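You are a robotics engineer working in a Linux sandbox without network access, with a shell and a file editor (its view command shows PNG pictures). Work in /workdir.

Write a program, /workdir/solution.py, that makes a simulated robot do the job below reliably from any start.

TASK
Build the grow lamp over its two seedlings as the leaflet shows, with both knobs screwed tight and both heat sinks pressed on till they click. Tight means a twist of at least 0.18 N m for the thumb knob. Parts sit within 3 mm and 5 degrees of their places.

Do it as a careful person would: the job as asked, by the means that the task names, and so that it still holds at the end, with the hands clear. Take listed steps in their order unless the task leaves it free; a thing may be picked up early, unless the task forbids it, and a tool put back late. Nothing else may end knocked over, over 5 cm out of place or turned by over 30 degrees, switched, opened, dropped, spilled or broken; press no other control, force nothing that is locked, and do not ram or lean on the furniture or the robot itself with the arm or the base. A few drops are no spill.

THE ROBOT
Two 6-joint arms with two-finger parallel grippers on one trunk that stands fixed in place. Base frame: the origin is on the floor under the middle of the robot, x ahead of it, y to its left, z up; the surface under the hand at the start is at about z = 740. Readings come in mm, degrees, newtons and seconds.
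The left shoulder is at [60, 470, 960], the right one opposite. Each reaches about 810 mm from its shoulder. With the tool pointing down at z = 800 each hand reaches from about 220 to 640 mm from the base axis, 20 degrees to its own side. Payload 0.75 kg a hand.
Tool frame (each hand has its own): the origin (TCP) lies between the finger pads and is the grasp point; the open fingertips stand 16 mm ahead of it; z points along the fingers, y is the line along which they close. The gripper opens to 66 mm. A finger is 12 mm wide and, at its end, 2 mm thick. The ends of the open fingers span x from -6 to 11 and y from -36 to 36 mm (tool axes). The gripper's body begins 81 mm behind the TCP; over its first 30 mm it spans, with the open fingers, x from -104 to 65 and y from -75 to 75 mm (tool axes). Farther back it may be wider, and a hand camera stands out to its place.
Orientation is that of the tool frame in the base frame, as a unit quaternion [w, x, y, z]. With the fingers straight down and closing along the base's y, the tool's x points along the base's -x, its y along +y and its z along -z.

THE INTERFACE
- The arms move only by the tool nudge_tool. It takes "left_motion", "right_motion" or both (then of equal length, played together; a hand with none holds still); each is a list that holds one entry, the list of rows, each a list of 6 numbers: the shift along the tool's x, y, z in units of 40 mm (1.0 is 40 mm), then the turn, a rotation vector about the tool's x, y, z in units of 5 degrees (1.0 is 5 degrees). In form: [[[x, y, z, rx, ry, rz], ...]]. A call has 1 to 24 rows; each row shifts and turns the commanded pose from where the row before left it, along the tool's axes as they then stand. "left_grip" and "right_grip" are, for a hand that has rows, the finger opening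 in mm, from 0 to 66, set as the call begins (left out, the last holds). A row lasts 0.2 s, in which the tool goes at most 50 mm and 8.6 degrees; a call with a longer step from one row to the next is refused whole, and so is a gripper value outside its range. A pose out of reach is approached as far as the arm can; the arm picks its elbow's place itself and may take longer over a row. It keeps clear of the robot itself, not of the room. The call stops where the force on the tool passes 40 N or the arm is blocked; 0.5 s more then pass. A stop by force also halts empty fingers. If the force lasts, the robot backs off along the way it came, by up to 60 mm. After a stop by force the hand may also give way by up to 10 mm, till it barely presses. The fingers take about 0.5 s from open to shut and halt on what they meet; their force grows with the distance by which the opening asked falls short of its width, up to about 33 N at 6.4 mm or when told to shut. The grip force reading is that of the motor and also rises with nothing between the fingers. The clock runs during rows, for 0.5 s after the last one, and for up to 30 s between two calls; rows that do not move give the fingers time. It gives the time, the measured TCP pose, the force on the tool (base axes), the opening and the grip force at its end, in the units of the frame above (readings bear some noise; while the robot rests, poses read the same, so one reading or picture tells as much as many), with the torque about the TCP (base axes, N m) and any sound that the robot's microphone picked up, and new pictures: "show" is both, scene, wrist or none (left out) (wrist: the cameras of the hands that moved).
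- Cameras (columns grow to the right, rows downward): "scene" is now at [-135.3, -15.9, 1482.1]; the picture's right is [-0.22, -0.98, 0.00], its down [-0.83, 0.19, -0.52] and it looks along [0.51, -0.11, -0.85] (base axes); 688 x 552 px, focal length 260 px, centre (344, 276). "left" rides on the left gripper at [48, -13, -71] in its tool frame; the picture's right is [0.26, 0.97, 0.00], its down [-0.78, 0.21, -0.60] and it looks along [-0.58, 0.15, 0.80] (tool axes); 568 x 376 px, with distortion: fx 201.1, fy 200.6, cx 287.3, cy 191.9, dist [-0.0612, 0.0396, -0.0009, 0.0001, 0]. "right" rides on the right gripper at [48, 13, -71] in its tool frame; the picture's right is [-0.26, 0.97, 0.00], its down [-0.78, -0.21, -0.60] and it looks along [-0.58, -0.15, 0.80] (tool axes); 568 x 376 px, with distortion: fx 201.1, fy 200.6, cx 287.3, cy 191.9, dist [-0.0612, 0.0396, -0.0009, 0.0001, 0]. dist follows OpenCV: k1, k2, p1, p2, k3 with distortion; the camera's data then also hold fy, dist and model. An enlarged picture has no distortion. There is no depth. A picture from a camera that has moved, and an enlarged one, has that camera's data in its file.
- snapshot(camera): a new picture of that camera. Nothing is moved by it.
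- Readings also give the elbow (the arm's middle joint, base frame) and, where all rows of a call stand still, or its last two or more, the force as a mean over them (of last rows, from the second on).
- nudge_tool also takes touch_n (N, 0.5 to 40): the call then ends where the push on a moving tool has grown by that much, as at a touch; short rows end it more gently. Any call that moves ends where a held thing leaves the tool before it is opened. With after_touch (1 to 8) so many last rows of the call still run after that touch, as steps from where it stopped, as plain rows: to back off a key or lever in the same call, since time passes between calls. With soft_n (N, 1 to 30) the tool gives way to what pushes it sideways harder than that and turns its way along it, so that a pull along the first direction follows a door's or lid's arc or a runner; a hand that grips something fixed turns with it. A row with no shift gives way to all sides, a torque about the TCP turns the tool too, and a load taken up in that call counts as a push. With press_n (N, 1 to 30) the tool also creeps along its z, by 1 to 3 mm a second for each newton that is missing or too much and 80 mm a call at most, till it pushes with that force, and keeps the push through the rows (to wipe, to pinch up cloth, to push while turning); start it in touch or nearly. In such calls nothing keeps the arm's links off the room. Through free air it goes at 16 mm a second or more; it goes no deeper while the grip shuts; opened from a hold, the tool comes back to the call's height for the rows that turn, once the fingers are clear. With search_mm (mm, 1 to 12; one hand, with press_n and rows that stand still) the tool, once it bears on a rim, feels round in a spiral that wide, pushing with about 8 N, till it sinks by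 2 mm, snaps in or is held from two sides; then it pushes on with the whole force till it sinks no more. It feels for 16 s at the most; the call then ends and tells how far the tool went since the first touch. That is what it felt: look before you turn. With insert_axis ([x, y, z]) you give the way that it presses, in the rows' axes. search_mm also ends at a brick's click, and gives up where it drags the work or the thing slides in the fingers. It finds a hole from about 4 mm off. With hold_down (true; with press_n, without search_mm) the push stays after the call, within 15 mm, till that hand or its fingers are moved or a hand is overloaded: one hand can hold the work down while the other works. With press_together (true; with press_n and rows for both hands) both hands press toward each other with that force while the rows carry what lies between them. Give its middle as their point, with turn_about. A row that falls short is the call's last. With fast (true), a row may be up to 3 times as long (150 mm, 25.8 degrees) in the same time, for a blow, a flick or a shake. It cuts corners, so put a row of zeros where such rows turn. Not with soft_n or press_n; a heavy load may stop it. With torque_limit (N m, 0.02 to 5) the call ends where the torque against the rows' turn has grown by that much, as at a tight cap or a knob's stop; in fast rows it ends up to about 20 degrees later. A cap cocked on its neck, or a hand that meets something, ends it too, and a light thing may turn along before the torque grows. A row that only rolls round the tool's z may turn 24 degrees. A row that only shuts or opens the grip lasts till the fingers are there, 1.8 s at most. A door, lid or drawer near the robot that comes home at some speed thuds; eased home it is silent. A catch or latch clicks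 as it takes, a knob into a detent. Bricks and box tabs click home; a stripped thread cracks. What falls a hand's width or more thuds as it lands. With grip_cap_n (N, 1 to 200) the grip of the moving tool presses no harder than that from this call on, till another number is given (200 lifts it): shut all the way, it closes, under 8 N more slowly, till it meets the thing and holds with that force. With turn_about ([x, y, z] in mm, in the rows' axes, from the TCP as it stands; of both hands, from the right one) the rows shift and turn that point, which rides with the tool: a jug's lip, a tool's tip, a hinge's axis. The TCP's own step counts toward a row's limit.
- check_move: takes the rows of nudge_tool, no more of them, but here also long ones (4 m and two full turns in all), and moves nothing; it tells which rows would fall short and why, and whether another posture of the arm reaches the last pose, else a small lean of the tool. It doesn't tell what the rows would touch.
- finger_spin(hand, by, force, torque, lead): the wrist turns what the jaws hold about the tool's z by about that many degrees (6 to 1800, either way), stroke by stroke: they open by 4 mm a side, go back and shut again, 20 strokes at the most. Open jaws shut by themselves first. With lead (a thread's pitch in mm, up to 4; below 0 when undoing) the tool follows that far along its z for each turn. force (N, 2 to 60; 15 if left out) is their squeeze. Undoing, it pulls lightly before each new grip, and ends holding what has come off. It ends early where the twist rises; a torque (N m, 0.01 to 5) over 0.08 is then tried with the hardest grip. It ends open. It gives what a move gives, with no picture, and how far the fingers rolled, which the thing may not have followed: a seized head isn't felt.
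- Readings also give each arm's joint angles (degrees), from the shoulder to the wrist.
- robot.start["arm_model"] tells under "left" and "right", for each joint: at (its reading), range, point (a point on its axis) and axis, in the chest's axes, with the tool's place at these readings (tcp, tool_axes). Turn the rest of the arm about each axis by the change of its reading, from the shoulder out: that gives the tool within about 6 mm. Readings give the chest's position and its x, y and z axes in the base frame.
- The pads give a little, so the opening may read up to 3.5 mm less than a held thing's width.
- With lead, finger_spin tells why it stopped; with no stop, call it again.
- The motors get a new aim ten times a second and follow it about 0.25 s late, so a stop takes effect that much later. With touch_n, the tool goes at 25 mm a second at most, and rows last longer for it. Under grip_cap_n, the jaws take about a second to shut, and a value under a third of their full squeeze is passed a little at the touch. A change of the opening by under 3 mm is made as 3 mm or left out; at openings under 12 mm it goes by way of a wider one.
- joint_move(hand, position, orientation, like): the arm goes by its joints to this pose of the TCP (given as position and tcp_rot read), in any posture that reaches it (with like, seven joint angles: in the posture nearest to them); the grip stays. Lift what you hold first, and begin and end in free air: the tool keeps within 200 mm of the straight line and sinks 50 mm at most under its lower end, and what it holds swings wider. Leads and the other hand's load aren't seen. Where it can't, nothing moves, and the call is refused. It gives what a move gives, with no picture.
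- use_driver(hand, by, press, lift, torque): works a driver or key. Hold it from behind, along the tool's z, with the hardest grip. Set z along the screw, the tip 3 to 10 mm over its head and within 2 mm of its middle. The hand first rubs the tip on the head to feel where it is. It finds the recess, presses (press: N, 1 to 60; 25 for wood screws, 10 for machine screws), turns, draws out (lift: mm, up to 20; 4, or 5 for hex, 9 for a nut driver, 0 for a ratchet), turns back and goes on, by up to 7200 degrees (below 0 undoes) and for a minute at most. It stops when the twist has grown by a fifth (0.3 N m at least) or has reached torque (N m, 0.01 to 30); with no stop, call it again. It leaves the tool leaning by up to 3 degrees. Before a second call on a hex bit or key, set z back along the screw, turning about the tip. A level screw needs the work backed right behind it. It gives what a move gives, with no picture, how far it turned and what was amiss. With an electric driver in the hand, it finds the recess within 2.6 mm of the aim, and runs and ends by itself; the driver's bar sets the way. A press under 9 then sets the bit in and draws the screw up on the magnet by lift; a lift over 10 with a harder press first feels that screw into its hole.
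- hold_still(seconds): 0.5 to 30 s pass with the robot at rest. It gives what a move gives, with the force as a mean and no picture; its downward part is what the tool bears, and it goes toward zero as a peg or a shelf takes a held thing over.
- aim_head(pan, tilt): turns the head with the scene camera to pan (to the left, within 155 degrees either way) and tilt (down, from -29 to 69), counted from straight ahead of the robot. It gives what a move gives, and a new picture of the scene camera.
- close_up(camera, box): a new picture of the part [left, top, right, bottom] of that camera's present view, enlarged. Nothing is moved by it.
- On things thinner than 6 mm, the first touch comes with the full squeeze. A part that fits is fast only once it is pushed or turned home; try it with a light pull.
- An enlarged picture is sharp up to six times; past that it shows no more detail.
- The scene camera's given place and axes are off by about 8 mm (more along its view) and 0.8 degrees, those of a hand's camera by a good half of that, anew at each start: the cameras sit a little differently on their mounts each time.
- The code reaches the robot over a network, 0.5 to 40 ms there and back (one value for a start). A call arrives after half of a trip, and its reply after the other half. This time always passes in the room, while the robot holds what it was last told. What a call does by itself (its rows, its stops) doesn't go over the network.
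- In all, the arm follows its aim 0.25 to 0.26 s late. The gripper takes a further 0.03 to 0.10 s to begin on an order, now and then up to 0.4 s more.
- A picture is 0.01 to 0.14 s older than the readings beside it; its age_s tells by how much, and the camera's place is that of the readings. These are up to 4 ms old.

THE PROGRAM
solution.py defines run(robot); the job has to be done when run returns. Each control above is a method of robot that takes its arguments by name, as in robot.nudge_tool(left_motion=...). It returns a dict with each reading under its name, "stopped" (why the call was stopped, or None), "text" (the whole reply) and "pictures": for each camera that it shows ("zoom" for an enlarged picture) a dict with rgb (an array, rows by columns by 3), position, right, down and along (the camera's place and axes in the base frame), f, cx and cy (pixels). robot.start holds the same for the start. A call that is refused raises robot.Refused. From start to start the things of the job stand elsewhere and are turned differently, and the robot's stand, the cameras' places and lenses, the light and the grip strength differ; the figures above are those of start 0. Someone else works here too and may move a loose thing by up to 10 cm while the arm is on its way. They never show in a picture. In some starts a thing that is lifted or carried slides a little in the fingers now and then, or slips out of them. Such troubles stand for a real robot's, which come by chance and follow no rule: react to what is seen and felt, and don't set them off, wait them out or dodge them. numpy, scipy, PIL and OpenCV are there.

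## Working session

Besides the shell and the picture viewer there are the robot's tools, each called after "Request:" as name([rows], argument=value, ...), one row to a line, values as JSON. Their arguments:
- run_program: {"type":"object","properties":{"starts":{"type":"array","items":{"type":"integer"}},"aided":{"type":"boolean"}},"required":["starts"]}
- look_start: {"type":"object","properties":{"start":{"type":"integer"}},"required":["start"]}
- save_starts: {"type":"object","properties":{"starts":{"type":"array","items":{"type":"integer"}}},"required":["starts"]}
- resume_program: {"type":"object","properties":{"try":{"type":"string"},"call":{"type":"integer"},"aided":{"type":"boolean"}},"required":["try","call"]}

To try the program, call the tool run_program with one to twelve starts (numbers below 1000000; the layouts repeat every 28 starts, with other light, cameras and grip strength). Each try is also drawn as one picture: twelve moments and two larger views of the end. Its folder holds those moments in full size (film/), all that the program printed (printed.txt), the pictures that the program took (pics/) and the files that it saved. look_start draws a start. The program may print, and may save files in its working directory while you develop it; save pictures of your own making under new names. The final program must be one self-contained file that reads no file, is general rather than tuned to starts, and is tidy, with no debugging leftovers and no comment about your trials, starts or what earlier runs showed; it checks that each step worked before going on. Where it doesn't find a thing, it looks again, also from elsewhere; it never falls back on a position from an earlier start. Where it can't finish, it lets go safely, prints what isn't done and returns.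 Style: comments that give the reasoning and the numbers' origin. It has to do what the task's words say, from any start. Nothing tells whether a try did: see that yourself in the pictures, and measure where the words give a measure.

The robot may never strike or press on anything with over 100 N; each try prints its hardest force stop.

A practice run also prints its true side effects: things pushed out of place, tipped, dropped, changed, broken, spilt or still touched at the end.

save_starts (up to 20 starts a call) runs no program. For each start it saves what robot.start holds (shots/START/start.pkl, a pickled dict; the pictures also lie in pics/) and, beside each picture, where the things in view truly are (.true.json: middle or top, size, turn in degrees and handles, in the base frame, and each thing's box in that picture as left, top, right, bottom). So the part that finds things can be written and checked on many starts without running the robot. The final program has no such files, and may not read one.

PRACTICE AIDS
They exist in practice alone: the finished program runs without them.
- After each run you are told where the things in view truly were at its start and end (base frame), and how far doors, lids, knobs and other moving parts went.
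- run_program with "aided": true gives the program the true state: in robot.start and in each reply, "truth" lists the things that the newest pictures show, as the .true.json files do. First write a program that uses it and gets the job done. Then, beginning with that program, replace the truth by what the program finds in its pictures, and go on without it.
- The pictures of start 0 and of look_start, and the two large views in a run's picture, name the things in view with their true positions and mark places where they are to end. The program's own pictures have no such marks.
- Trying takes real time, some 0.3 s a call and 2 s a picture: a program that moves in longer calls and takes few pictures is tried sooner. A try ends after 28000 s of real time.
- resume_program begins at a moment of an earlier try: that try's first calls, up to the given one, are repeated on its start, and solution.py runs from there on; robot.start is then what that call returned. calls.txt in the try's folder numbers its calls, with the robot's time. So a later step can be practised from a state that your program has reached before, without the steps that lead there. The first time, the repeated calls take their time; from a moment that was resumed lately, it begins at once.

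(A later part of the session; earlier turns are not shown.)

```bash
cd /workdir && cat src/60_job.py
```

```text
# ---------------------------------------------------------------- the job

PITCH = 1.2  # of the studs' thread (mm a turn)
FREE_RUN = 2145  # degrees; the thread is six turns deep, so no knob meets the bar sooner
NIP = 12  # degrees; fingers that slip much farther than this on a seated knob roll off it and drag the lamp
TIGHT = 0.2  # N m beyond the friction; the task asks for 0.18


class Builder(Handler):
    """Builds the lamp in the leaflet's order."""

    def stroke(self, arm, knob, tool, span, force=20):
        """Grip the knob with the hand at tool, turn it clockwise by up to span, let go and come back.

        Near its seat it is watched nip by nip. Gives the number of the nip at which it stayed behind, or 0.
        """
        axis, start, angle, nips, stalled = knob.at, knob.turned, 0, 0, False

        def joints(angles):
            """The hand follows the thread, and presses by 3 mm till that has caught."""
            return [arm.angles(raised(swivel(axis, -angle) @ tool, -PITCH * angle / 360 - 3 * (start < 300)))
                    for angle in angles]

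        self.shut(arm, KNOB, force)
        while angle + NIP <= span and not stalled:
            step = np.clip(FREE_RUN - knob.turned, NIP, min(135, span - angle))
            arm.follow(joints(np.linspace(angle, angle + step, int(step / 8) + 2)), 40, 0)
            angle, knob.turned = angle + step, knob.turned + step
            knob.pose = expected = raised(swivel(axis, -step) @ knob.pose, -PITCH * step / 360)
            knob.twists.append(arm.twist)
            if knob.turned > FREE_RUN:
                nips += 1
                stalled = not self.sight(arm, knob) or wrap(yaw_of(knob.pose) - yaw_of(expected), 45) > NIP / 2
        arm.relax()
        arm.grip(42)
        # An upright hand only turns its last joint, and may do that fast.
        fast = bool(tilt_of(tool) > 177)
        arm.follow(joints(np.linspace(angle, 0, 28)), 110 if fast else 35, fast=fast)
        return nips * stalled

    def screw(self, knob, place):
        """Run a knob down its stud till it stays behind the fingers and needs enough twist; tells if it is on."""
        cost, *choice = cheapest((cost + 500 / span, arm, grip, span) for arm in self.arms
                                 for cost, grip, span in self.strokes(arm, knob, place))
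        if cost == np.inf:
            raise Trouble("no hand can turn the knob")
        arm, grip, span = choice
        arm.opening, stalls, tight = KNOB.opening, 0, False

        def centred():
            """The hand's pose for a stroke, from a new look. A knob that is missed twice has come off."""
            if not self.sight(arm, knob, sink=4, tilt=2):
                if not knob.measured:
                    self.forget(knob)
                knob.measured = False
                raise Trouble("the knob is not seen on its stud")
            return upright(knob.at, yaw_of(place.pose)) @ KNOB.grip(*grip)

        self.travel(arm, raised(upright(knob.at, yaw_of(place.pose)) @ KNOB.grip(*grip), KNOB.hover))
        self.reach_down(arm, KNOB, centred())
        while not tight and stalls < 5 and knob.turned < FREE_RUN + 1080:
            tool = centred()
            if norm((arm.tool - tool)[:3, 3]) > 2:
                arm.glide(tool, side=1.2, spin=3)
            # Squeezed with 20 N the knob slips at about 0.3 N m; each new grip on a stalled one is harder.
            nip = self.stroke(arm, knob, tool, span, 20 + 4 * stalls)
            stalls = stalls + 1 if nip == 1 else min(nip, 1)
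            tight = stalls > 1 and max(knob.twists[-stalls:]) - np.median(knob.twists) > TIGHT
        self.let_go(arm, KNOB)
        # A knob that has not sunk after all those turns has not caught the thread, and is put on anew.
        knob.fitted = bool(stalls or knob.at[2] < place.pose[2, 3] + KNOB.thread - 2)
        self.doubts += ["a knob may not be tight"] * (knob.fitted and not tight)
        return knob.fitted

    def visit(self, sink, kind):
        """Bring the handier hand over a heat sink on the lamp and measure that; gives the arm and its grip's pose."""
        cost, *choice = self.best_grip(kind, sink.pose, self.ground(sink))
        if cost == np.inf:
            raise Trouble("no hand reaches the heat sink")
        arm, grip = choice
        arm.opening = kind.opening
        self.travel(arm, raised(standing(sink.pose) @ kind.grip(*grip), kind.hover))
        if kind is SINK and not self.sight(arm, sink):
            raise Trouble("the heat sink is not seen on the lamp")
        return arm, standing(sink.pose) @ kind.grip(*grip)

    def straighten(self, sink, bar):
        """Check that the fins run across the bar, and turn the heat sink with its shade if they don't."""
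        for tries_left in (2, 1, 0):
            arm, tool = self.visit(sink, SINK)
            self.sight(arm, bar)
            # Half of the 5 degrees that are allowed is left for the error of this measurement.
            if abs(wrap(yaw_of(bar.pose) - yaw_of(sink.pose), 180)) < 2.5:
                return True
            if tries_left:
                self.reach_down(arm, SINK, tool)
                self.shut(arm, SINK, 15)
                self.sight(arm, sink)
                arm.line(swivel(sink.at, wrap(yaw_of(bar.pose) - yaw_of(sink.pose), 180)) @ arm.true_pose(arm.plan), 5, 0)
                self.let_go(arm, SINK)
        self.doubts.append("a heat sink's fins may be askew")
        return True

    def press(self, sink):
        """Push a heat sink straight down, harder and harder, till it snaps."""
        arm, tool = self.visit(sink, FINS)
        arm.glide(raised(tool, 5), side=1.2, spin=3)
        arm.line(raised(tool, -2), 3, 0)
        seat, tip, drift = arm.tool, (0, 0, 16), np.zeros(3)
        for force in range(10, 54, 4):
            # The joints are springs of unlike stiffness; each is led by just what it bears under an upright force.
            joints, axes, here = arm.chain(arm.q + arm.zero)
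            torques = np.cross(axes, apply(here, tip) - joints) @ UP * -force / 1000
            miss = apply(here, tip) - apply(seat, tip)
            drift = (drift - 0.5 * miss) * (1, 1, 0) + miss * UP
            lead = arm.angles(shifted(seat, drift)) + np.degrees(torques / STIFFNESS)
            if arm.follow(np.linspace(arm.plan, lead, 3)[1:], None, 0) or self.snapped or norm(miss) > 8:
                break
        arm.relax()
        arm.line(raised(arm.tool, FINS.hover + 5), 8, 0)
        if not self.snapped:
            raise Trouble("the heat sink has not snapped on")
        return True

    def carry(self, thing, arm, grip, place, end):
        """Take the thing to a place; tells whether it is there."""
        if not self.pick(arm, thing, grip):
            return False
        self.snapped = False
        self.put(arm, place, end)
        if thing.kind.thread and place.carrier:
            # A first stroke starts the thread. From then on the knob is not lifted: that would pull the post out.
            arm.load, thing.fitted, thing.turned = None, True, 0
            self.stroke(arm, thing, arm.tool, 45)
        self.let_go(arm, thing.kind)
        return thing.fitted or self.snapped or self.sits(arm, thing, place)

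    def set_aside(self, thing, taboo=np.zeros((0, 3))):
        starts = {arm: self.grips(arm, thing.kind, thing.pose, self.ground(thing)) for arm in self.arms}
        cost, *move = self.plan_aside(thing, starts, taboo)
        if cost < np.inf:
            self.carry(thing, *move)
        return cost < np.inf

    def right(self, thing):
        """Make the next move that stands a fallen part up again; tells whether there is one."""
        cost, *move = self.plan_righting(thing)
        if cost == np.inf:
            return False
        arm, grip, kind, change, spot = move
        if self.pick(arm, thing, grip):
            thing.kind, arm.hold = kind, arm.hold @ inv(change)
            thing.pose, grip = arm.tool @ arm.hold, (heading_of(inv(arm.hold)), np.nan, 0)
            arm.source = spot.pose, grip
            self.put(arm, spot, grip)
            self.let_go(arm, kind)
            # It may roll or wobble as it is let go, and the turn of its fins or lobes is not known.
            thing.pose, thing.measured = upright((*thing.at[:2], TABLE), yaw_of(thing.pose)), False
        return True

    def drag(self, bar, arm, tools):
        """Pull the bar along with the shut fingers in one of its big holes, then find it anew."""
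        planned = bar.pose
        arm.opening = 0.0
        if not self.approach(arm, bar, tools[0]) or span_of(planned, bar.pose) > 8:
            return
        first, last = (shifted(m, (bar.pose - planned)[:3, 3] * (1, 1, 0)) for m in (tools[0], tools[-1]))
        self.reach_down(arm, BAR, first)
        arm.line(last, 8, 0)
        arm.line(between(last, first, 1 / len(tools)), 8, 0)
        arm.line(raised(arm.tool, BAR.hover), 10, 0)
        self.forget(bar)
        self.survey(last[:3, 3])

    def make_room(self, things, coming=(), gone=()):
        """Do the next thing that brings one of these parts within reach: set a neighbour aside, or drag it."""
        cost, *way = cheapest((*self.plan_room(thing, coming, gone), thing) for thing in things)
        if cost < np.inf:
            aside, taboo, drag, thing = way
            if not aside:
                return self.drag(thing, *drag)
            if any(self.set_aside(other, taboo) for other in sorted(aside, key=lambda other: -other.kind.height)):
                return None
        for thing in things:
            if not thing.measured:
                self.phantoms += (thing,)
                self.forget(thing)
        raise Trouble(f"no grip reaches the {things[0].kind.name}")

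    def free_bar(self):
        """Work towards a grip on the bar that will still be possible beside pots and posts; tells if there is one."""
        coming, gone = self.lamp()[:4], self.loose(POT, POST)
        for bar in self.loose(BAR):
            if self.best_grip(BAR, bar.pose, self.ground(bar, *gone, coming=coming))[0] == np.inf:
                self.make_room([bar], coming, gone)
                return False
        return True

    def open_up(self):
        """Fetch one part out that the standing lamp would shut in; tells whether none is left."""
        lamp = self.lamp()
        for thing in self.loose(KNOB, SHADE, MODULE, SINK):
            now, later = (self.best_grip(thing.kind, thing.pose, self.ground(thing, coming=coming))[0] for coming in ((), lamp))
            if later > max(4.5, now + 1.5) and self.set_aside(thing):
                return False
        return True

    def fit_one(self, kind, place):
        """Make the next move that gets a part of this kind into the place; gives the part once it is there."""
        if not self.loose(kind, *kind.falls):
            self.fallen += (kind,)
            raise Trouble(f"no loose {kind.name} is to be seen")
        cost, *move = cheapest((*self.plan(thing, place), thing) for thing in self.loose(kind))
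        if cost == np.inf:
            return self.make_room(self.loose(kind, *kind.falls))
        arm, grip, target, end, thing = move
        if self.carry(thing, arm, grip, target, end) and target is place:
            thing.fitted = True
            return thing
        return None

    def fasten(self, place):
        """Make the next move that gets a knob onto this stud and tight; tells whether it is."""
        for knob in self.all(KNOB):
            if knob.fitted and norm((knob.pose - place.pose)[:2, 3]) < STUD:
                return self.screw(knob, place)
        self.fit_one(KNOB, place)
        return False

    def recover(self):
        """After a mishap: get clear, set down what is still held, and see where everything stands."""
        self.call("hold_still", seconds=1)
        for arm in self.arms:
            if arm.lost_load():
                self.things.remove(arm.load)
                self.fallen += (arm.load.kind.proper,)
                arm.load = None
            if not arm.load and 3 < arm.gap < 60:
                arm.grip(min(66, arm.gap + 12))
        arm = self.active
        near = arm.tool[:3, 3]
        if arm.slack(raised(arm.tool, 40)) > -2:
            arm.line(raised(arm.tool, 40), 10, 0)
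        if thing := arm.load:
            source, grip = arm.source
            cost, *move = self.plan_aside(thing, {arm: {grip: 0}})
            self.put(arm, *move[2:] if cost < np.inf else (Place(None, source[:3, 3], yaw=yaw_of(source)), grip))
            self.let_go(arm, thing.kind)
            if not self.sight(arm, thing, sink=6, tilt=3):
                self.forget(thing)
        self.survey(near)

    def persist(self, step, *arguments):
        """Repeat a step till it gives a result; a mishap is put right and the step taken up again."""
        mishaps, upset = 0, False
        for _ in range(25):
            try:
                if upset:
                    self.recover()
                    upset = False
                if any(self.right(thing) for thing in self.things if thing.kind is not thing.kind.proper):
                    continue
                if result := step(*arguments):
                    return result
            except Trouble as trouble:
                mishaps, upset = mishaps + 1, True
                if mishaps > 4:
                    raise
                print("Mishap:", trouble)
        raise Trouble("the same step is tried over and over")

    def mount(self, kind, place):
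        return self.persist(self.fit_one, kind, place)

    def build(self):
        sides = (1, -1)
        saucer = self.mount(SAUCER, Place(self.base, (0, 0, PLATE), 6))
        self.persist(self.free_bar)
        for side in sides:
            self.mount(POT, Place(saucer, (side * HOLE, 0, 2.5), 10))
        self.persist(self.open_up)
        posts = [self.mount(POST, Place(self.base, (side * STUD, 0, PLATE), 38 - PLATE)) for side in sides]
        bar = self.mount(BAR, Studs(posts))
        for post in posts:
            self.persist(self.fasten, Place(post, (0, 0, SHOULDER + BAR_TOP), POST_TOP - SHOULDER - BAR_TOP))
        shades = [self.mount(SHADE, Place(bar, (side * HOLE, 0, -12), 26)) for side in sides]
        for shade in shades:
            self.mount(MODULE, Place(shade, (0, 0, 37), 7))
        for shade in shades:
            sink = self.mount(SINK, Place(shade, (0, 0, 37), 7, over=11, guide=bar))
            if not self.snapped:
                self.persist(self.press, sink)
        for sink in self.all(SINK):
            self.persist(self.straighten, sink, bar)

    def withdraw(self):
        """Leave the work with empty hands, well clear of it."""
        try:
            if any(arm.load for arm in self.arms):
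                self.recover()
            for arm in self.arms:
                self.park(arm)
        except Trouble as trouble:
            print("Not done: getting the hands clear;", trouble)


def run(robot):
    builder = Builder(robot)
    try:
        builder.prepare()
        builder.build()
    except (Trouble, robot.Refused) as trouble:
        print("Giving up:", trouble)
    builder.withdraw()
    undone = builder.doubts + [f"{left} x {kind.name} not fitted" for kind, count in STOCK.items() if kind is not HOLDER
                               for left in [count - sum(thing.fitted for thing in builder.all(kind))] if left]
    print("Not done: " + "; ".join(undone) if undone else "The lamp is built.")
```

```bash
cd /workdir && cat src/00_head.py src/15_parts.py
```

```text
import itertools
import re

import cv2
import numpy as np
from scipy import ndimage
from scipy.optimize import least_squares
from scipy.spatial.transform import Rotation

inv = np.linalg.inv
norm = np.linalg.norm
TABLE = 740.0  # height of the work top (task text)
UP = np.array([0.0, 0.0, 1.0])


class Trouble(Exception):
    """A step did not work out."""


# ---------------------------------------------------------------- poses (mm, degrees)

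def turn(vector):
    return cv2.Rodrigues(np.radians(np.asarray(vector, float)))[0]


def turn_of(rot):
    return np.degrees(Rotation.from_matrix(rot).as_rotvec())


def pose(at=(0, 0, 0), by=(0, 0, 0)):
    """4x4 pose from a position and a rotation (vector or matrix)."""
    m = np.eye(4)
    m[:3, :3] = by if np.ndim(by) == 2 else turn(by)
    m[:3, 3] = at
    return m


def apply(m, points):
    return np.asarray(points) @ m[:3, :3].T + m[:3, 3]


def shifted(m, by):
    return pose(by) @ m


def raised(m, height):
    return shifted(m, height * UP)


def yaw_of(m):
    return np.degrees(np.arctan2(m[1, 0], m[0, 0]))


def heading_of(tool):
    """The heading that tool_pose was given, whatever the lean."""
    return np.degrees(np.arctan2(-tool[0, 1], tool[1, 1]))


def tilt_of(m):
    return np.degrees(np.arccos(np.clip(m[2, 2], -1, 1)))


def upright(at, yaw=0.0):
    return pose(at, (0, 0, yaw))


def standing(m):
    return upright(m[:3, 3], yaw_of(m))


def swivel(point, angle):
    """A turn about the upright line through a point."""
    return upright(point, angle) @ pose(-np.asarray(point))


def wrap(angle, period=360.0):
    return (angle + period / 2) % period - period / 2


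def between(a, b, part):
    """The pose that part of the straight way from a to b."""
    return pose(a[:3, 3] + part * (b[:3, 3] - a[:3, 3]),
                turn(part * turn_of(b[:3, :3] @ a[:3, :3].T)) @ a[:3, :3])


def span_of(a, b):
    """The length of that way; a degree of turn counts as 5 mm."""
    return max(norm(b[:3, 3] - a[:3, 3]), 5 * norm(turn_of(a[:3, :3].T @ b[:3, :3])))


def tool_pose(at, heading=0.0, lean=0.0):
    """Fingers down, then leant towards heading; they close level, across the heading.

    The hand camera looks along the heading. With a positive lean it hangs under the fingers.
    """
    return pose(at, turn((0, 0, heading)) @ turn((0, 180 - lean, 0)))



# ---------------------------------------------------------------- the parts (sizes measured in close-ups)

HOLE, STUD = 52.0, 118.0  # from the lamp's middle to its big holes and to its posts
PLATE, SHOULDER, POST_TOP, BAR_TOP = 14.5, 140.0, 164.0, 14.0


class Kind:
    """A sort of part: its shape, and how it is gripped.

    symmetry is the turn that leaves it looking the same (0: round); keyed says that its turn counts at its
    place. tip is the lowest height on it that the fingertips may go to; headings and offsets list the grips.
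    fill is how much of its picture must have its colour; thread how far it has to be screwed down.
    Any part may slide 10 mm in the fingers and still be held, and one that is gripped low by slide mm more.
    """

    def __init__(self, name, shape, symmetry=0, keyed=False, width=0.0, tip=0.0, headings=range(0, 360, 15),
                 offsets=(0,), force=200, bulk=None, fill=0.5, thread=0.0, slide=0.0):
        self.name, self.shape, self.symmetry, self.keyed = name, shape, symmetry, keyed
        self.width, self.tip, self.headings, self.offsets, self.force = width, tip, headings, offsets, force
        self.bulk = [apply(shape.frame, solid.hull) for solid in shape.solids + ((bulk,) if bulk else ())]
        self.extra, self.proper, self.falls, self.waist = bulk, self, [], 0.0
        self.height = max(hull[:, 2].max() for hull in self.bulk)
        self.radius = norm(shape.hull[:, :2], axis=1).max()
        self.fill, self.thread, self.slide = fill, thread, slide
        self.opening = min(66.0, width + 20)
        self.hover = self.height - tip + 12  # how far above the grip the open fingers are clear of it
        self.per_mm = np.degrees(1 / max(shape.high[0], 25))  # the turn that moves its ends by 1 mm
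        self.surround = 35 if name == "bar" else shape.high[0] * 1.25 + 15  # how much round its place is looked at

    def grip(self, heading, lean, offset=0.0):
        """The tool's pose in the part's frame. The pads bear 9 mm ahead of the TCP and end 16 mm ahead of it."""
        c, s = np.cos(np.radians(lean)), np.sin(np.radians(lean))
        return (upright((self.waist, 0, 0), heading)
                @ tool_pose((-offset - 9 * s, 0, self.tip + 16 * c + 6 * abs(s)), 0, lean))

    def may_lie(self, tilt, level, width):
        """Add a way in which the part comes to rest after a fall, tipped by tilt towards its x, as a kind of its own.

        It is then gripped at that level of its axis, where it has that width.
        """
        frame = pose(by=(0, tilt, 0)) @ pose((0, 0, -self.shape.high[2] / 2))
        frame = raised(frame, -apply(frame, self.shape.hull)[:, 2].min())
        waist, _, height = apply(frame, (0, 0, level))
        sideways = tilt < 180
        kind = Kind(self.name, Shape(*self.shape.solids, frame=frame), 360 * sideways, sideways, width,
                    max(height - 9, 2.5), range(0, 360, 180 if sideways else 15), force=self.force, bulk=self.extra,
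                    fill=self.fill)
        # A quarter turn stands a lying part up, and lays an upturned one on its side.
        kind.proper, kind.waist, kind.next = self, waist, self if sideways else self.falls[0]
        self.falls.append(kind)

    def tipping(self, heading, lean):
        """This lying kind's frame within that of the next, once the hand has swung from that lean to the other side."""
        return self.next.shape.frame @ inv(self.shape.frame) @ upright((0, 0, 0), 180 * (lean > 0) - heading)


BASE = Kind("base", Shape(
    Solid(WHITE, [(0, 0), (3.6, 0), (6, 2.4, .4), (6, PLATE - 2.4, .4), (3.6, PLATE, .4), (0, PLATE)],
          core=(130, 44), spacing=6),
    Solid(WHITE, [(5.8, 14), (9, 14), (9, 20.5, .2, .2), (5.8, 20.5, .2, .3)], core=(90, 33), spacing=6),
    *[Solid(BLACK, [(10.3, 10), (14.3, 10), (14.3, PLATE, 1, 1, 1), (14.3, 38, 1, .5), (12.3, 38, 0, .3),
                    (10.3, 36, 0, .3)], (x, 0), (0, 0)) for x in (-STUD, STUD)]), 180)

SAUCER = Kind("saucer", Shape(
    Solid(GREEN, [(0, 0), (7.3, 0), (8, 1, 1), (8, 12.2, 1), (7.2, 13, 1), (5.3, 13, 0, .3), (5.3, 2.5), (0, 2.5)],
          core=(87, 30), spacing=4),
    *[Solid(GREEN, [(21.4, 2.5, 0, .2), (24, 2.5, 0, .2), (24, 12.5, .7, .7), (21.4, 12.5, .7, .7)], (x, 0))
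      for x in (-HOLE, HOLE)],
    Solid(GREEN, [(0, 2.5), (6, 2.5), (6, 33.3, .4, .3), (0, 34)], core=(0, 9.5))),
    180, True, width=12, tip=14, headings=(90, 270))

# Only the pot is fitted in pictures, but its leaves take room. It is thin plastic, so the grip is capped.
POT = Kind("pot", Shape(
    Solid(CLAY, [(0, 0), (20.1, 0, 1, 0, 1), (24.3, 38.5), (26.2, 38.5, 1, .3, 1), (26.2, 50.5, 1, .5),
                 (24.1, 50.5, 0, 1), (24.1, 46), (0, 46)])),
    width=52.4, tip=33, force=15, fill=0.12, bulk=Solid(GREEN, [(0, 50), (30, 50), (30, 80), (0, 80)]))

POST = Kind("post", Shape(
    Solid(STEEL, [(0, 0), (9.7, .3, 1, .5), (10, 1, 0, 0, .5), (10, SHOULDER - 1), (9.7, SHOULDER - .3, 1, .5),
                  (9, SHOULDER), (0, SHOULDER)], core=(0, 0), bevel=0.28),
    Solid(STEEL, [(0, SHOULDER), (3.9, SHOULDER, 0, 0, .5), (3.9, 162, .3, 0, .5), (2.95, POST_TOP, 1, .5),
                  (0, POST_TOP)], spacing=1.2)),
    90, True, width=20, tip=105, headings=(0, 90, 180, 270), slide=22)

HOLDER = Kind("post holder", Shape(
    Solid(WOOD, [(0, 0), (5, 0, 1), (5, 10, 1, .3), (0, 10)], core=(17, 53), spacing=4),
    *[Solid(WOOD, [(11.7, 9), (16.7, 9, 0, 0, .5), (16.7, 28, .5, .5), (11.7, 28, 0, .7)], (0, y), (0, 0))
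      for y in (-33, 33)]), 180, fill=0.3)

BAR_BORES = [(sign * x, 0, r) for sign in (-1, 1) for x, r in ((HOLE, 18.2), (STUD, 4.2))]
BAR = Kind("bar", Shape(
    Solid(WHITE, [(0, 0), (5, 0, .7, 0, .5), (5, BAR_TOP, .7, .3), (0, BAR_TOP)], core=(129, 21), spacing=5),
    *[Solid(WHITE, [(r, 0, .3, .3), (r + 2, 0), (r + 2, BAR_TOP), (r, BAR_TOP, 1, 1)], (x, y), spacing=1 + r / 12)
      for x, y, r in BAR_BORES], bores=BAR_BORES),
    180, True, width=52, tip=1.5, headings=(0, 180), offsets=(0, 30, 60, 90))

KNOB = Kind("knob", Shape(
    Solid(BLACK, [(4.2, 0, 0, .7), (9, 0, 1, .5, 1), (9, 15), (4.2, 15)], spacing=1.5),
    Solid(BLACK, [(0, 13.5), (13.8, 13.5, 1, .2), (13.8, 24.8, 1, .2), (12.6, 26, 1, .2), (0, 26)],
          spacing=1.2, lobes=0.7)),
    45, width=28.5, tip=11, thread=7)

SHADE = Kind("shade", Shape(
    Solid(BLACK, [(14, 0, 0, .5), (16.4, 0, 1), (17.9, 1.5, 1, 0, 1), (17.9, 26), (23, 26, 1, .2, 1), (23, 37, 1, .4),
                  (20, 37, 0, .2, 1), (20, 42.5, 1, .2), (18.5, 44, 1, .4), (14.5, 44, 0, .3), (13.3, 42.8, 0, .3),
                  (13.3, 36), (8.8, 36, .5, .3), (8.8, 26, .5, .3)])),
    width=46, tip=27.5)

MODULE = Kind("light module", Shape(
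    Solid(PINK, [(0, 0), (12, 0, 1), (13, 1, 1, 0, 1), (13, 17, 1, .2), (12, 18, 1, .2), (9, 18, 0, 1),
                 (6, 18, 0, 1), (3, 18, 0, 1), (0, 18)], spacing=2)),
    width=26, tip=9)

SINK = Kind("heat sink", Shape(
    Solid(BLUE, [(0, 17), (20.4, 17, 0, .5), (20.4, 0, .5, 1), (24, 0, 1, .5, 1), (24, 22, 1, .3), (0, 22)]),
    *[Solid(BLUE, [(0, 21), (1, 21, 0, 0, .3), (1, 31, .7, .4), (0, 31)], (6 * i, 0), (0, half - 1), spacing=3.5)
      for i, half in enumerate((14, 19.7, 22.6, 23.6, 22.6, 19.7, 14), -3)]),
    180, True, width=48, tip=4)

# The tilts follow from the edges on which each profile can rest.
POT.may_lie(81, 44, 52.4)
POST.may_lie(90, 105, 20)
SHADE.may_lie(78.3, 31.5, 46)
SHADE.may_lie(180, 12, 35.8)
KNOB.may_lie(90, 19.5, 28.5)
KNOB.may_lie(68, 19.5, 28.5)
KNOB.may_lie(180, 6, 18)
MODULE.may_lie(90, 12, 26)
MODULE.may_lie(180, 9, 26)
SINK.may_lie(90, 14, 48)
SINK.may_lie(180, 11, 48)

# The shut fingertips press on top of the fins, across them so that they can't wedge between two.
FINS = Kind("heat sink", SINK.shape, width=-20, tip=31, headings=[h % 360 for h in range(-45, 226, 15) if not 45 < h < 135])

# Sections of one finger: z, x from and to, y from and to (outwards from its pad); tool axes.
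FINGER = [(17, -6.5, 7.5, 0, 3), (-25, -17, 19, 1.5, 20), (-50, -24, 26, 3, 29), (-64, -28, 30, 4, 31)]


def finger_sections(gap, side):
    return np.array([[(x, side * (gap / 2 + y), z) for x in (x0, x1) for y in (y0, y1)]
                     for z, x0, x1, y0, y1 in FINGER], float)


def grid(*spans, pitch=14.0):
    """Points that fill a box."""
    return np.array(list(itertools.product(*[np.linspace(a, b, int(np.ceil((b - a) / pitch)) + 1) for a, b in spans])))


# The gripper behind its fingers, with some room to spare: finger rail, camera bracket, camera, motor.
BODY = np.vstack([grid((-36, 36), (-80, 80), (-74, -74)), grid((-24, 24), (-80, 80), (-112, -112)),
                  grid((-109, -36), (-48, 48), (-76, -76)), grid((-109, -109), (-48, 48), (-140, -90)),
                  grid((40, 70), (-36, 36), (-60, -60)), grid((72, 72), (-36, 36), (-115, -74)),
                  grid((45, 45), (-42, 42), (-225, -120))])


def gripper_points(gap):
    """The fingers' last 6 mm are left out: they go close to the table, whose height is known only that well."""
    corners = np.array([finger_sections(gap, side) for side in (-1, 1)])
    fingers = np.linspace(corners[:, :-1], corners[:, 1:], 4).reshape(-1, 3)
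    return np.vstack([np.minimum(fingers, (np.inf, np.inf, 10)), BODY])


class Thing:
    """A part as last seen."""

    def __init__(self, kind, m):
        self.kind, self.pose = kind, m
        self.measured = self.fitted = False  # seen by a hand's camera; built in
        self.seen_from = 1000.0  # the camera's distance when it was last measured as a place for another part
        self.turned, self.twists = 0, []  # how far a knob has been screwed, and the twists felt on the way

    @property
    def at(self):
        return self.pose[:3, 3]
```

```bash
cd /workdir && cat src/45_survey.py src/40_rig.py
```

```text
# ---------------------------------------------------------------- finding the parts

STOCK = {BASE: 1, SAUCER: 1, BAR: 1, HOLDER: 1, POST: 2, POT: 2, SINK: 2, MODULE: 2, SHADE: 2, KNOB: 2}
# Colours against the table's own, which cancels the light and the camera's cast: the logarithms of
# brightness, of red over green and of blue over green, then the scatter of each (measured in close-ups).
TONES = {WHITE: (.28, -.07, .12, .2, .04, .05), GREEN: (-.75, -.58, -.28, .35, .2, .12),
         CLAY: (-.75, .43, -.15, .35, .11, .11), WOOD: (-.65, .24, -.27, .35, .08, .11),
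         BLACK: (-1.35, -.07, .14, .4, .1, .12), PINK: (-.15, .49, .33, .35, .13, .22),
         BLUE: (-1.05, -.52, .66, .45, .2, .22), STEEL: (.05, -.09, .16, .4, .06, .08)}
MAP_POINTS = np.dstack([*(MAP_CORNER[:, None, None] + CELL * np.indices(MAP_SIZE)), np.full(MAP_SIZE, TABLE)])


class Outlook:
    """A wide view of the table, sorted by colour."""

    def __init__(self, view, phantoms):
        self.view, self.phantoms = view, phantoms
        logs = np.log(cv2.GaussianBlur(view.rgb.astype(np.float32), (0, 0), 1) + 8)
        # Most of the work area is bare, so its median is the table's colour.
        uv = view.pixels(grid((300, 700), (-400, 400), (TABLE, TABLE), pitch=6))
        x, y = uv[view.open_at(uv)].astype(int).T
        logs -= np.median(logs[y, x], axis=0)
        self.tone = np.dstack([logs.mean(2), logs[..., 0] - logs[..., 1], logs[..., 2] - logs[..., 1]])
        # Shadows darken the table but hardly tint it.
        self.bare = (norm(self.tone[..., 1:], axis=2) < 0.07) & (self.tone[..., 0] > -0.7)
        lit = self.flat(self.bare & (self.tone[..., 0] > -0.4), 0) > 0.5
        lit = cv2.morphologyEx(lit.astype(np.uint8), cv2.MORPH_OPEN, disc(6))
        self.table = cv2.fillConvexPoly(0 * lit, cv2.convexHull(cv2.findNonZero(lit)), 1) > 0 if lit.any() else lit > 0

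    def likeness(self, hue):
        tone = np.array(TONES[hue], np.float32)
        return np.exp(-0.25 * (((self.tone - tone[:3]) / tone[3:]) ** 2).sum(2) ** 2 / 3)

    def flat(self, picture, height):
        """The picture laid out on the map's cells, as if all that it shows were this high over the table."""
        uv = self.view.pixels(MAP_POINTS + height * UP).astype(np.float32)
        return cv2.remap(picture.astype(np.float32), uv, None, cv2.INTER_LINEAR)

    def cover(self, things, margin=0.0):
        """Which pixels these things take up, with margin mm round them."""
        mask = np.zeros(self.bare.shape, np.uint8)
        for thing in things:
            for hull in thing.kind.bulk:
                corners = cv2.convexHull(np.clip(self.view.pixels(apply(thing.pose, hull)), -2e4, 2e4).astype(np.int32))
                cv2.fillConvexPoly(mask, corners, 1)
                cv2.polylines(mask, [corners], True, 1, int(2 * margin * self.view.scale(thing.at)) + 1)
        return mask > 0

    def shows_gone(self, thing):
        """Whether there is bare table where the thing should be. The steel posts mirror the table."""
        if thing.kind.proper is POST or not self.view.open_at(self.view.pixels(thing.at[None]))[0]:
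            return False
        return self.bare[self.cover([thing])].mean() > 0.6

    def guesses(self, kind, likeness):
        """The poses at which the kind's footprint is best filled by its colour, with little of that round it."""
        flat = self.flat(likeness, 0.4 * kind.shape.high[2])
        half, scores = int(kind.radius / CELL) + 10, []
        yaws = range(0, 180, 10) if kind.radius > 40 else [0]
        for yaw in yaws:
            corners = np.round(apply(upright((0, 0, 0), yaw), kind.shape.hull)[:, 1::-1] / CELL + half)
            stamp = cv2.fillConvexPoly(np.zeros((2 * half + 1,) * 2, np.float32), cv2.convexHull(corners.astype(np.int32)), 1)
            ring = cv2.dilate(stamp, disc(9)) - cv2.dilate(stamp, disc(4))
            scores.append(cv2.filter2D(flat, -1, stamp / stamp.sum() - 0.7 * ring / ring.sum()))
        score, best = np.max(scores, axis=0) * self.table, np.argmax(scores, axis=0)
        least = max(0.06, 0.3 * score.max())
        for _ in range(6):
            cell = np.unravel_index(score.argmax(), score.shape)
            if score[cell] > least:
                yield upright(MAP_POINTS[cell], yaws[best[cell]])
            score[norm(MAP_POINTS - MAP_POINTS[cell], axis=2) < 10 + 0.7 * kind.radius] = 0

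    def find_post(self, known):
        """A further post, by its edges alone: in a slot of its holder, or else anywhere on the bare table."""
        others, taken = [(thing.kind.shape, thing.pose) for thing in known], Ground(TABLE, known).near > TABLE
        for holder in (thing for thing in known if thing.kind is HOLDER):
            for m in (holder.pose @ pose((0, y, 10)) for y in (-33, 33)):
                if all(norm(thing.at - m[:3, 3]) > 20 for thing in known):
                    m, share, _ = locate([self.view], POST.shape, m, (5, 5, 0, 0, 0, 0), (3, 3, .1, .1, .1, 1), others)
                    if share > 0.55:
                        return share, Thing(POST, m)
            for spot in known[0].at + grid((-150, 150), (-300, 300), (0, 0), pitch=100):
                m, share, _ = locate([self.view], POST.shape, pose(spot), (55, 55, 0, 0, 0, 45), (5, 5, .1, .1, .1, 5),
                                     others)
                if share > 0.75 and not taken[tuple(cells_of(m[:3, 3]))]:
                    return share, Thing(POST, m)
        return 0.0, None

    def find(self, kind, known, depth=0.1):
        """The best match for a further part of this kind that stands within depth mm of the table: share, thing."""
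        if kind is POST:
            return self.find_post(known)
        view, others = self.view, [(thing.kind.shape, thing.pose) for thing in known]
        free = ~self.cover(known, 3) & (view.blocked == 0)
        likeness, best = self.likeness(kind.shape.solids[0].hue) * free, (0.0, 0.0, None)
        for m in self.guesses(kind, likeness):
            if any(thing.kind is BASE and abs(m[1, 3] - thing.at[1]) > 480 for thing in known):
                continue  # that far to the side lie the parts of other jobs
            spin = 10 if kind.radius > 40 and kind.symmetry == 180 else kind.symmetry / 2
            reach = 10 + 0.15 * kind.height
            m, share, _ = locate([view], kind.shape, m, (reach, reach, 0, 0, 0, spin),
                                 (5 + depth, 5 + depth, depth, .1, .1, 5 if spin else .01), others)
            inside = self.cover([Thing(kind, m)]) & free
            fill = likeness[inside].sum() / (inside.sum() + 20)
            if any(thing.kind is kind and norm(thing.at - m[:3, 3]) < 15 for thing in self.phantoms):
                continue
            # The posts hide a good part of their holder's outline; a lying one is like many a straight edge.
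            if share > SEEN + {HOLDER: -0.05, POST: 0.3}.get(kind.proper, 0.1) and fill > kind.fill \
                    and share + fill > best[0]:
                best = share + fill, share, Thing(kind, m)
            if best[0] > 0.7 + kind.fill and share > 0.7:
                break
        return best[1:]

    def find_any(self, kinds, known):
        """The best match among these ways to lie, or None. Where two match alike, the first is taken."""
        found = [self.find(kind, known) for kind in kinds]
        return max(found, key=lambda match: match[0] * (1.04 if match is found[0] else 1))[1]

    def clutter(self, known, base):
        """Heights of all else on the table: as tall as it can be, going by its outline in this one view."""
        odd = cv2.morphologyEx((~self.bare & ~self.cover(known, 6)).astype(np.uint8), cv2.MORPH_OPEN, disc(4))
        odd = cv2.morphologyEx(odd, cv2.MORPH_CLOSE, disc(4))
        taken, tops = self.table.copy(), np.full(MAP_SIZE, TABLE, np.float32)
        for height in range(0, 220, 10):
            taken &= self.flat(odd, height) > 0.5
            tops += 10 * taken
        tops = cv2.morphologyEx(tops, cv2.MORPH_CLOSE, disc(5))
        # Only the leaflets behind the work are tall, and they lean back by 30 degrees; what stands beside it
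        # (a tank of 100 mm at most) merely seems so where its outline runs into theirs.
        face = TABLE + np.maximum(2 * CELL * np.cumsum(tops > TABLE, axis=0, dtype=np.float32), 55)
        return np.minimum(tops, np.where(MAP_POINTS[..., 0] > base.at[0] + 150, face, TABLE + 120))


class Surveyor(Rig):
    """Keeps track of where the parts stand."""

    head_error = np.eye(4)
    fallen = ()  # the kinds that may not stand upright any more
    phantoms = ()  # matches that proved false

    def overview(self, pan=0):
        """The head camera's view of the work area, pieced together from six pictures enlarged four times."""
        for arm in self.arms:
            self.park(arm)
        wide = self.call("aim_head", pan=pan, tilt=48)["pictures"]["scene"]
        h, w = (length / 4 for length in wide["rgb"].shape[:2])
        tiles = [[self.call("close_up", camera="scene", box=[w * x, h * y, w * (x + 1), h * (y + 1)])["pictures"]["zoom"]
                  for x in (0.5, 1.5, 2.5)] for y in (1, 2)]
        whole = dict(tiles[0][0], rgb=np.vstack([np.hstack([tile["rgb"] for tile in row]) for row in tiles]))
        return Outlook(View(whole, self.head_error @ camera_pose(whole)), self.phantoms)

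    def missing(self):
        return [kind for kind, count in STOCK.items() if len(self.all(kind)) < count]

    def take_stock(self, outlook):
        """Drop the loose things that have left their spots, and look for those that are missing."""
        held = [arm.load for arm in self.arms]
        self.things = [thing for thing in self.things if thing.fitted or thing in held or not outlook.shows_gone(thing)]
        for kind in self.missing():
            ways = [kind] + kind.falls * (kind in self.fallen)
            while kind in self.missing() and (thing := outlook.find_any(ways, self.things)):
                self.things.append(thing)

    def search(self, near):
        """Look for the missing parts from above with the hands' cameras, beginning near that point."""
        x, y, _ = self.base.at
        targets = grid((x - 110, x + 130), (y - 270, y + 270), (TABLE, TABLE), pitch=270)
        for target in sorted(targets, key=lambda target: norm(target - near)):
            for arm in sorted(self.arms, key=lambda arm: norm(arm.shoulder - target)):
                for m in self.vantages(arm, target, 1, (260, 320)) if self.missing() else ():
                    self.travel(arm, m)
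                    view = self.view(arm, target + grid((-150, 150), (-170, 170), (0, 0), pitch=170))
                    self.take_stock(Outlook(view, self.phantoms))

    def survey(self, near):
        """Find the lamp and the loose parts anew."""
        head = self.overview()
        m, share, _ = locate([head.view], BASE.shape, self.base.pose, (110, 110, 0, 0, 0, 30), (5, 5, .1, .1, .1, 5),
                             [(thing.kind.shape, thing.pose) for thing in self.things if thing is not self.base])
        if share > SEEN + 0.1 and span_of(self.base.pose, m) > 12:
            self.move_lamp(self.base.pose, m)
        self.take_stock(head)
        self.search(near)

    def forget(self, thing):
        """Drop a part that is not where it was. A post may have been moved together with its holder."""
        mates = self.loose(POST, HOLDER) if thing.kind is POST else []
        self.things = [other for other in self.things
                       if other is not thing and not (other in mates and norm(other.at - thing.at) < 80)]

    def move_lamp(self, before, after):
        """One built-in part was found to have moved, so all the others have moved with it."""
        for thing in self.things:
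            if thing.fitted:
                thing.pose = standing(after) @ inv(standing(before)) @ thing.pose

    def align_head(self, view, seen):
        """Take the likeliest error of the head's camera that makes the base, where it stands, look as it was seen."""
        error = (8, 8, 16, .8, .8, .8)  # from the task's text
        seen = fit([view], BASE.shape, seen, error, (4, 3, 2, 2), prior=self.base.pose,
                   frame=inv(self.base.pose) @ view.camera)[0]
        self.head_error = self.base.pose @ inv(seen)

    def prepare(self):
        """Find the base, calibrate the hands' cameras and the head's on it, then find all the rest."""
        for pan in (0, 6, -6):
            first = self.overview(pan)
            if base := first.find(BASE, [], 30)[1]:
                break
        else:
            raise Trouble("the base is not seen")
        seen, self.base, base.fitted = base.pose, base, True
        base.pose = upright((*base.at[:2], TABLE), yaw_of(seen))
        self.things = [base]
        self.take_stock(first)
        # Till the cameras are calibrated, everything may stand 30 mm from where it seems to.
        self.clutter = first.clutter(self.things, base)
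        self.clutter = cv2.dilate(self.ground().tops, disc(30 / CELL))
        self.calibrate(base)
        self.align_head(first.view, seen)
        self.things, head = [base], self.overview()
        self.take_stock(head)
        self.table, self.clutter = head.table, head.clutter(self.things, base)
        self.search((base.at[0] + 150, base.at[1] + 280, TABLE))  # the posts hide what stands behind them
        self.clutter = head.clutter(self.things, base)


# ---------------------------------------------------------------- what stands on the table

CELL, MAP_CORNER, MAP_SIZE = 2.5, np.array([100.0, -800.0]), np.array([360, 640])
STAND_FRONT, STAND_TOP = 182.0, 842.0  # the robot's own base plate, as far as check_move keeps the hands off it


def cells_of(points):
    return np.clip((points[..., :2] - MAP_CORNER) / CELL + 0.5, 0, MAP_SIZE - 1).astype(np.int32)


def disc(radius):
    return cv2.getStructuringElement(cv2.MORPH_ELLIPSE, (2 * int(round(radius)) + 1,) * 2)


class Ground:
    """A height map of the clutter and the given things, widened by a small margin and by a large one.

    A plan for later keeps spare mm more of room and of reach, since all will be measured anew by then.
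    """

    def __init__(self, clutter, things, spare=0.0):
        self.spare, tops = spare, np.full(MAP_SIZE, TABLE, np.float32)
        hulls = [apply(thing.pose, hull) for thing in things for hull in thing.kind.bulk]
        for hull in sorted(hulls, key=lambda hull: hull[:, 2].max()):
            cv2.fillConvexPoly(tops, cv2.convexHull(cells_of(hull)[:, ::-1].copy()), float(hull[:, 2].max()))
        tops[:int((STAND_FRONT - MAP_CORNER[0]) / CELL)] = STAND_TOP
        self.tops = np.maximum(tops, clutter)
        self.near, self.wide = (cv2.dilate(self.tops, disc(margin / CELL)) for margin in (2.5 + spare, 15))

    def headroom(self, points):
        """The least height of the points above the map, with the small margin and with the large one."""
        x, y = cells_of(points).T
        return (points[:, 2] - self.near[x, y]).min(), (points[:, 2] - self.wide[x, y]).min()


# ---------------------------------------------------------------- the robot as a whole

class Rig:
    """Both arms and the cameras, and what is known of the table."""

    def __init__(self, robot):
        self.robot, self.arms, self.things = robot, [], []
        self.arms = [Arm(self, name) for name in ("right", "left")]
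        self.clutter = np.full(MAP_SIZE, TABLE, np.float32)
        self.active, self.snapped, self.doubts = self.arms[0], False, []

    def call(self, name, **arguments):
        reply = getattr(self.robot, name)(**arguments)
        if "left_position" in reply:
            self.snapped |= bool(re.search("snap|click", str(reply.get("heard"))))
            for arm in self.arms:
                arm.read(reply)
                if arm.load:
                    arm.load.pose = arm.tool @ arm.hold
        return reply

    def all(self, kind):
        return [thing for thing in self.things if thing.kind.proper is kind]

    def loose(self, *kinds):
        return [thing for thing in self.things if thing.kind in kinds and not thing.fitted]

    def ground(self, *without, coming=()):
        without += tuple(arm.load for arm in self.arms)
        things = [thing for thing in self.things if thing not in without] + list(coming)
        return Ground(self.clutter, things, 5 * bool(coming))

    # ------------------------------------------------------------ moving

    def body(self, arm, q, gap, load=True):
        """Points on the hand, its load and the forearm at these joint angles."""
        joints, _, tool = arm.chain(q + arm.zero)
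        forearm = np.linspace(joints[3], joints[2], 14)[:, None] + grid((-36, 36), (-36, 36), (-42, -42), pitch=18)
        points = [apply(tool, gripper_points(gap)), forearm.reshape(-1, 3)]
        if load and arm.load:
            points.append(apply(tool @ arm.hold, arm.load.kind.shape.hull[::3]) - arm.load.kind.slide * UP)
        return np.vstack(points)

    def route(self, arm, goal):
        """Joint angles along a way to the goal: up, across as low as is safe, and down."""
        ground, ends = self.ground(), (arm.tool, goal)

        def aloft(m, height):
            m = raised(m, max(0, height - m[2, 3]))
            x, y, z = m[:3, 3] - HAND * m[:3, 2] - arm.shoulder
            excess = max(0, 1 - np.sqrt(STRETCH ** 2 - z ** 2) / np.hypot(x, y))
            return shifted(m, (-excess * x, -excess * y, 0))

        def climb(m, height):
            """Straight up from m; where the wrist would run out of its range, it stays as it is."""
            path = [arm.angles(m)]
            for z in np.linspace(m[2, 3], height, 9)[1:]:
                q = arm.angles(aloft(m, z))
                path.append(q if arm.slack(arm.true_pose(q)) > -2 else np.r_[q[:3], path[-1][3:]])
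            return path

        def headroom(path):
            return np.min([(*ground.headroom(points), points[:, 2].min())
                           for points in (self.body(arm, q, max(arm.gap, arm.opening)) for q in path)], axis=0)

        # Long moves stay above the small loose parts, wherever they may have got to.
        tallest = max([0] + [thing.kind.height for thing in self.loose(POT, SHADE, SINK) if thing is not arm.load])
        floor = TABLE + (max(tallest, 30) + 15) * (norm((goal - ends[0])[:2, 3]) > 70)
        allowed = min(0, *(headroom([arm.angles(m)])[0] for m in ends)) - 1
        lowest = min(m[2, 3] for m in ends)
        # A way round in front of the lamp is taken only if it saves much height.
        for _, height, detour in sorted((height + 90 * detour, height, detour) for detour in (0, 1)
                                        for height in np.arange(lowest, 1160, 15)):
            up, down = (climb(m, height) for m in ends)
            marks = [up[-1], down[-1]]
            if detour:
                middle = arm.true_pose(np.mean(marks, axis=0))
                marks.insert(1, arm.angles(aloft(shifted(middle, (self.base.at[0] - 160 - middle[0, 3], 0, 0)), height)))
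            across = [q for a, b in zip(marks, marks[1:])
                      for q in np.linspace(a, b, int(np.abs((b - a) * (1, 1, 1, .4, .4, .25)).max() / 1.5) + 2)]
            if all(wide > 12 and low > floor for _, wide, low in (headroom([q]) for q in across)) and \
                    headroom(up + down)[0] > allowed and all(arm.slack(arm.true_pose(q)) > -2 for q in marks):
                return up + across + down[::-1]
        raise Trouble(f"the {arm.name} arm finds no free way")

    def travel(self, arm, goal):
        self.active = arm
        for other in self.arms:
            if other is not arm:
                self.park(other)
        stop = arm.follow(self.route(arm, goal), 35)
        if stop:
            raise Trouble(f"the {arm.name} arm was stopped on its way: {stop}")
        if span_of(arm.tool, goal) > 6:
            arm.line(goal)

    def park(self, arm):
        """Out of the other arm's way and out of the head camera's sight of the parts."""
        spot = tool_pose((250, -arm.sign * 480, 1030))
        if norm(arm.tool[:3, 3] - spot[:3, 3]) > 30:
            arm.follow(self.route(arm, spot), 40)

    # ------------------------------------------------------------ looking with a hand's camera

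    def view(self, arm, points, margin=6.0):
        """An enlarged picture of these points and margin mm round them, with the fingers masked."""
        lens = arm.lens
        size = np.array(lens["rgb"].shape[1::-1])
        seen = apply(inv(arm.tool @ arm.mount), points)
        depth = np.maximum(seen[:, 2:], 20)
        low, high = (np.clip((lens["cx"], lens["cy"]) + lens["f"] * (seen[:, :2] + sign * margin) / depth, 0, size)
                     for sign in (-1, 1))
        low, high = low.min(0), high.max(0)
        half = size / 2 * max(1 / 6, *((high - low) / size))
        middle = np.clip((low + high) / 2, half, size - half)
        picture = self.call("close_up", camera=arm.name, box=[*map(float, middle - half), *map(float, middle + half)])
        picture = picture["pictures"]["zoom"]
        # The joints creep a little after a move, so their angles are taken from the picture's own data.
        q = arm.solve(camera_pose(picture) @ inv(arm.nominal_mount))
        view = self.masked(View(picture, arm.true_pose(q) @ arm.mount), arm, arm.true_pose(q))
        view.q = q
        return view

    def masked(self, view, arm, tool):
        view.tool = tool
        for side in (-1, 1):
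            sections = apply(tool, finger_sections(arm.gap, side))
            for pair in zip(sections, sections[1:]):
                view.block(np.vstack(pair))
        return view

    def others(self, thing):
        """The things that may stand in the way of a look at this one."""
        return [(other.kind.shape, other.pose) for other in self.things
                if other is not thing and norm((other.at - thing.at)[:2]) < 260]

    # ------------------------------------------------------------ calibration

    def vantages(self, arm, target, count, distances):
        """Poses that see the target well, in postures as unlike each other as the room allows."""
        ground, found = self.ground(), []
        towards = np.degrees(np.arctan2(*(target - arm.shoulder)[1::-1]))
        for heading, lean, roll, distance in itertools.product(range(-80, 81, 20), (-10, 5, 20, 35), (-45, 0, 45),
                                                               distances):
            m = tool_pose(target, towards + heading, lean) @ pose(by=(0, 0, roll)) @ pose((-10, 0, -distance))
            if arm.slack(m) > 3 and ground.headroom(self.body(arm, arm.angles(m), 66))[1] > 55:
                found.append(arm.angles(m))
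        if not found:
            return []
        found = np.array(found)
        scaled = found / (found.std(0) + 1)
        chosen = [norm(scaled - scaled.mean(0), axis=1).argmin()]
        while len(chosen) < count:
            chosen.append(norm(scaled[:, None] - scaled[chosen], axis=2).min(1).argmax())
        order = chosen[:1] + sorted(chosen[1:], key=lambda i: found[i, 5])
        return [arm.true_pose(found[i]) for i in order]

    def calibrate(self, base):
        """Find the joints' zero errors and the cameras' true mounts from several looks at the base."""
        sights, first = {}, base.pose
        # Expected errors: the joints, the cameras (from the task's text), and the base as the head saw it.
        spread = np.array(([1, 1, 1, 2, 2, 2] + [3, 3, 3, .35, .35, .35]) * 2 + [20, 20, 2])
        x = np.zeros(27)

        def misfit(trial):
            for arm, own in zip(self.arms, trial[:24].reshape(2, 12)):
                arm.zero, arm.mount = own[:6], pose(own[6:9], own[9:]) @ arm.nominal_mount
            base.pose = first @ upright((*trial[24:26], 0), trial[26])
            misses = [trial / spread]
            for (arm, view), (_, seen, whiten) in sights.items():
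                drift = inv(arm.true_pose(view.q) @ arm.mount @ seen) @ base.pose
                misses.append(whiten @ np.r_[drift[:3, 3], turn_of(drift[:3, :3])])
            return np.concatenate(misses)

        def measure(arm, view, doubt):
            view.camera = arm.true_pose(view.q) @ arm.mount
            _, m = view.search(BASE.shape, base.pose, np.array((1, 1, .4, 0, 0, .2)) * doubt, self.others(base))
            m, share, cover = fit([view], BASE.shape, m, (20, 20, 20, 4, 4, 4), (7, 5, 3, 2, 1.3, 1)[2 * (doubt < 5):],
                                  self.others(base))
            if share > max(0.55, sights.get((arm, view), [0])[0] - 0.02):
                # The arm model itself is good to about 0.4 mm and 0.15 degrees.
                whiten = inv(np.linalg.cholesky(cover + np.diag([.16] * 3 + [.02] * 3)))
                sights[arm, view] = share, inv(view.camera) @ m, whiten
                x[:] = least_squares(misfit, x, x_scale=spread, loss="soft_l1", f_scale=2, max_nfev=12).x
                misfit(x)

        for arm in self.arms:
            views = []
            for m in self.vantages(arm, base.at + 15 * UP, 7, (150, 210)):
                self.travel(arm, m)
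                doubt = (55, 15, 8)[min(sum(seer is arm for seer, _ in sights), 2)]
                views.append(self.view(arm, apply(base.pose, BASE.shape.hull), doubt))
                measure(arm, views[-1], doubt)
            # The first views were matched from a poor guess and may have caught on wrong edges.
            for view in views + views:
                measure(arm, view, 3)
            if sum(seer is arm for seer, _ in sights) < 4:
                raise Trouble(f"the {arm.name} hand's camera can't make out the base")
```

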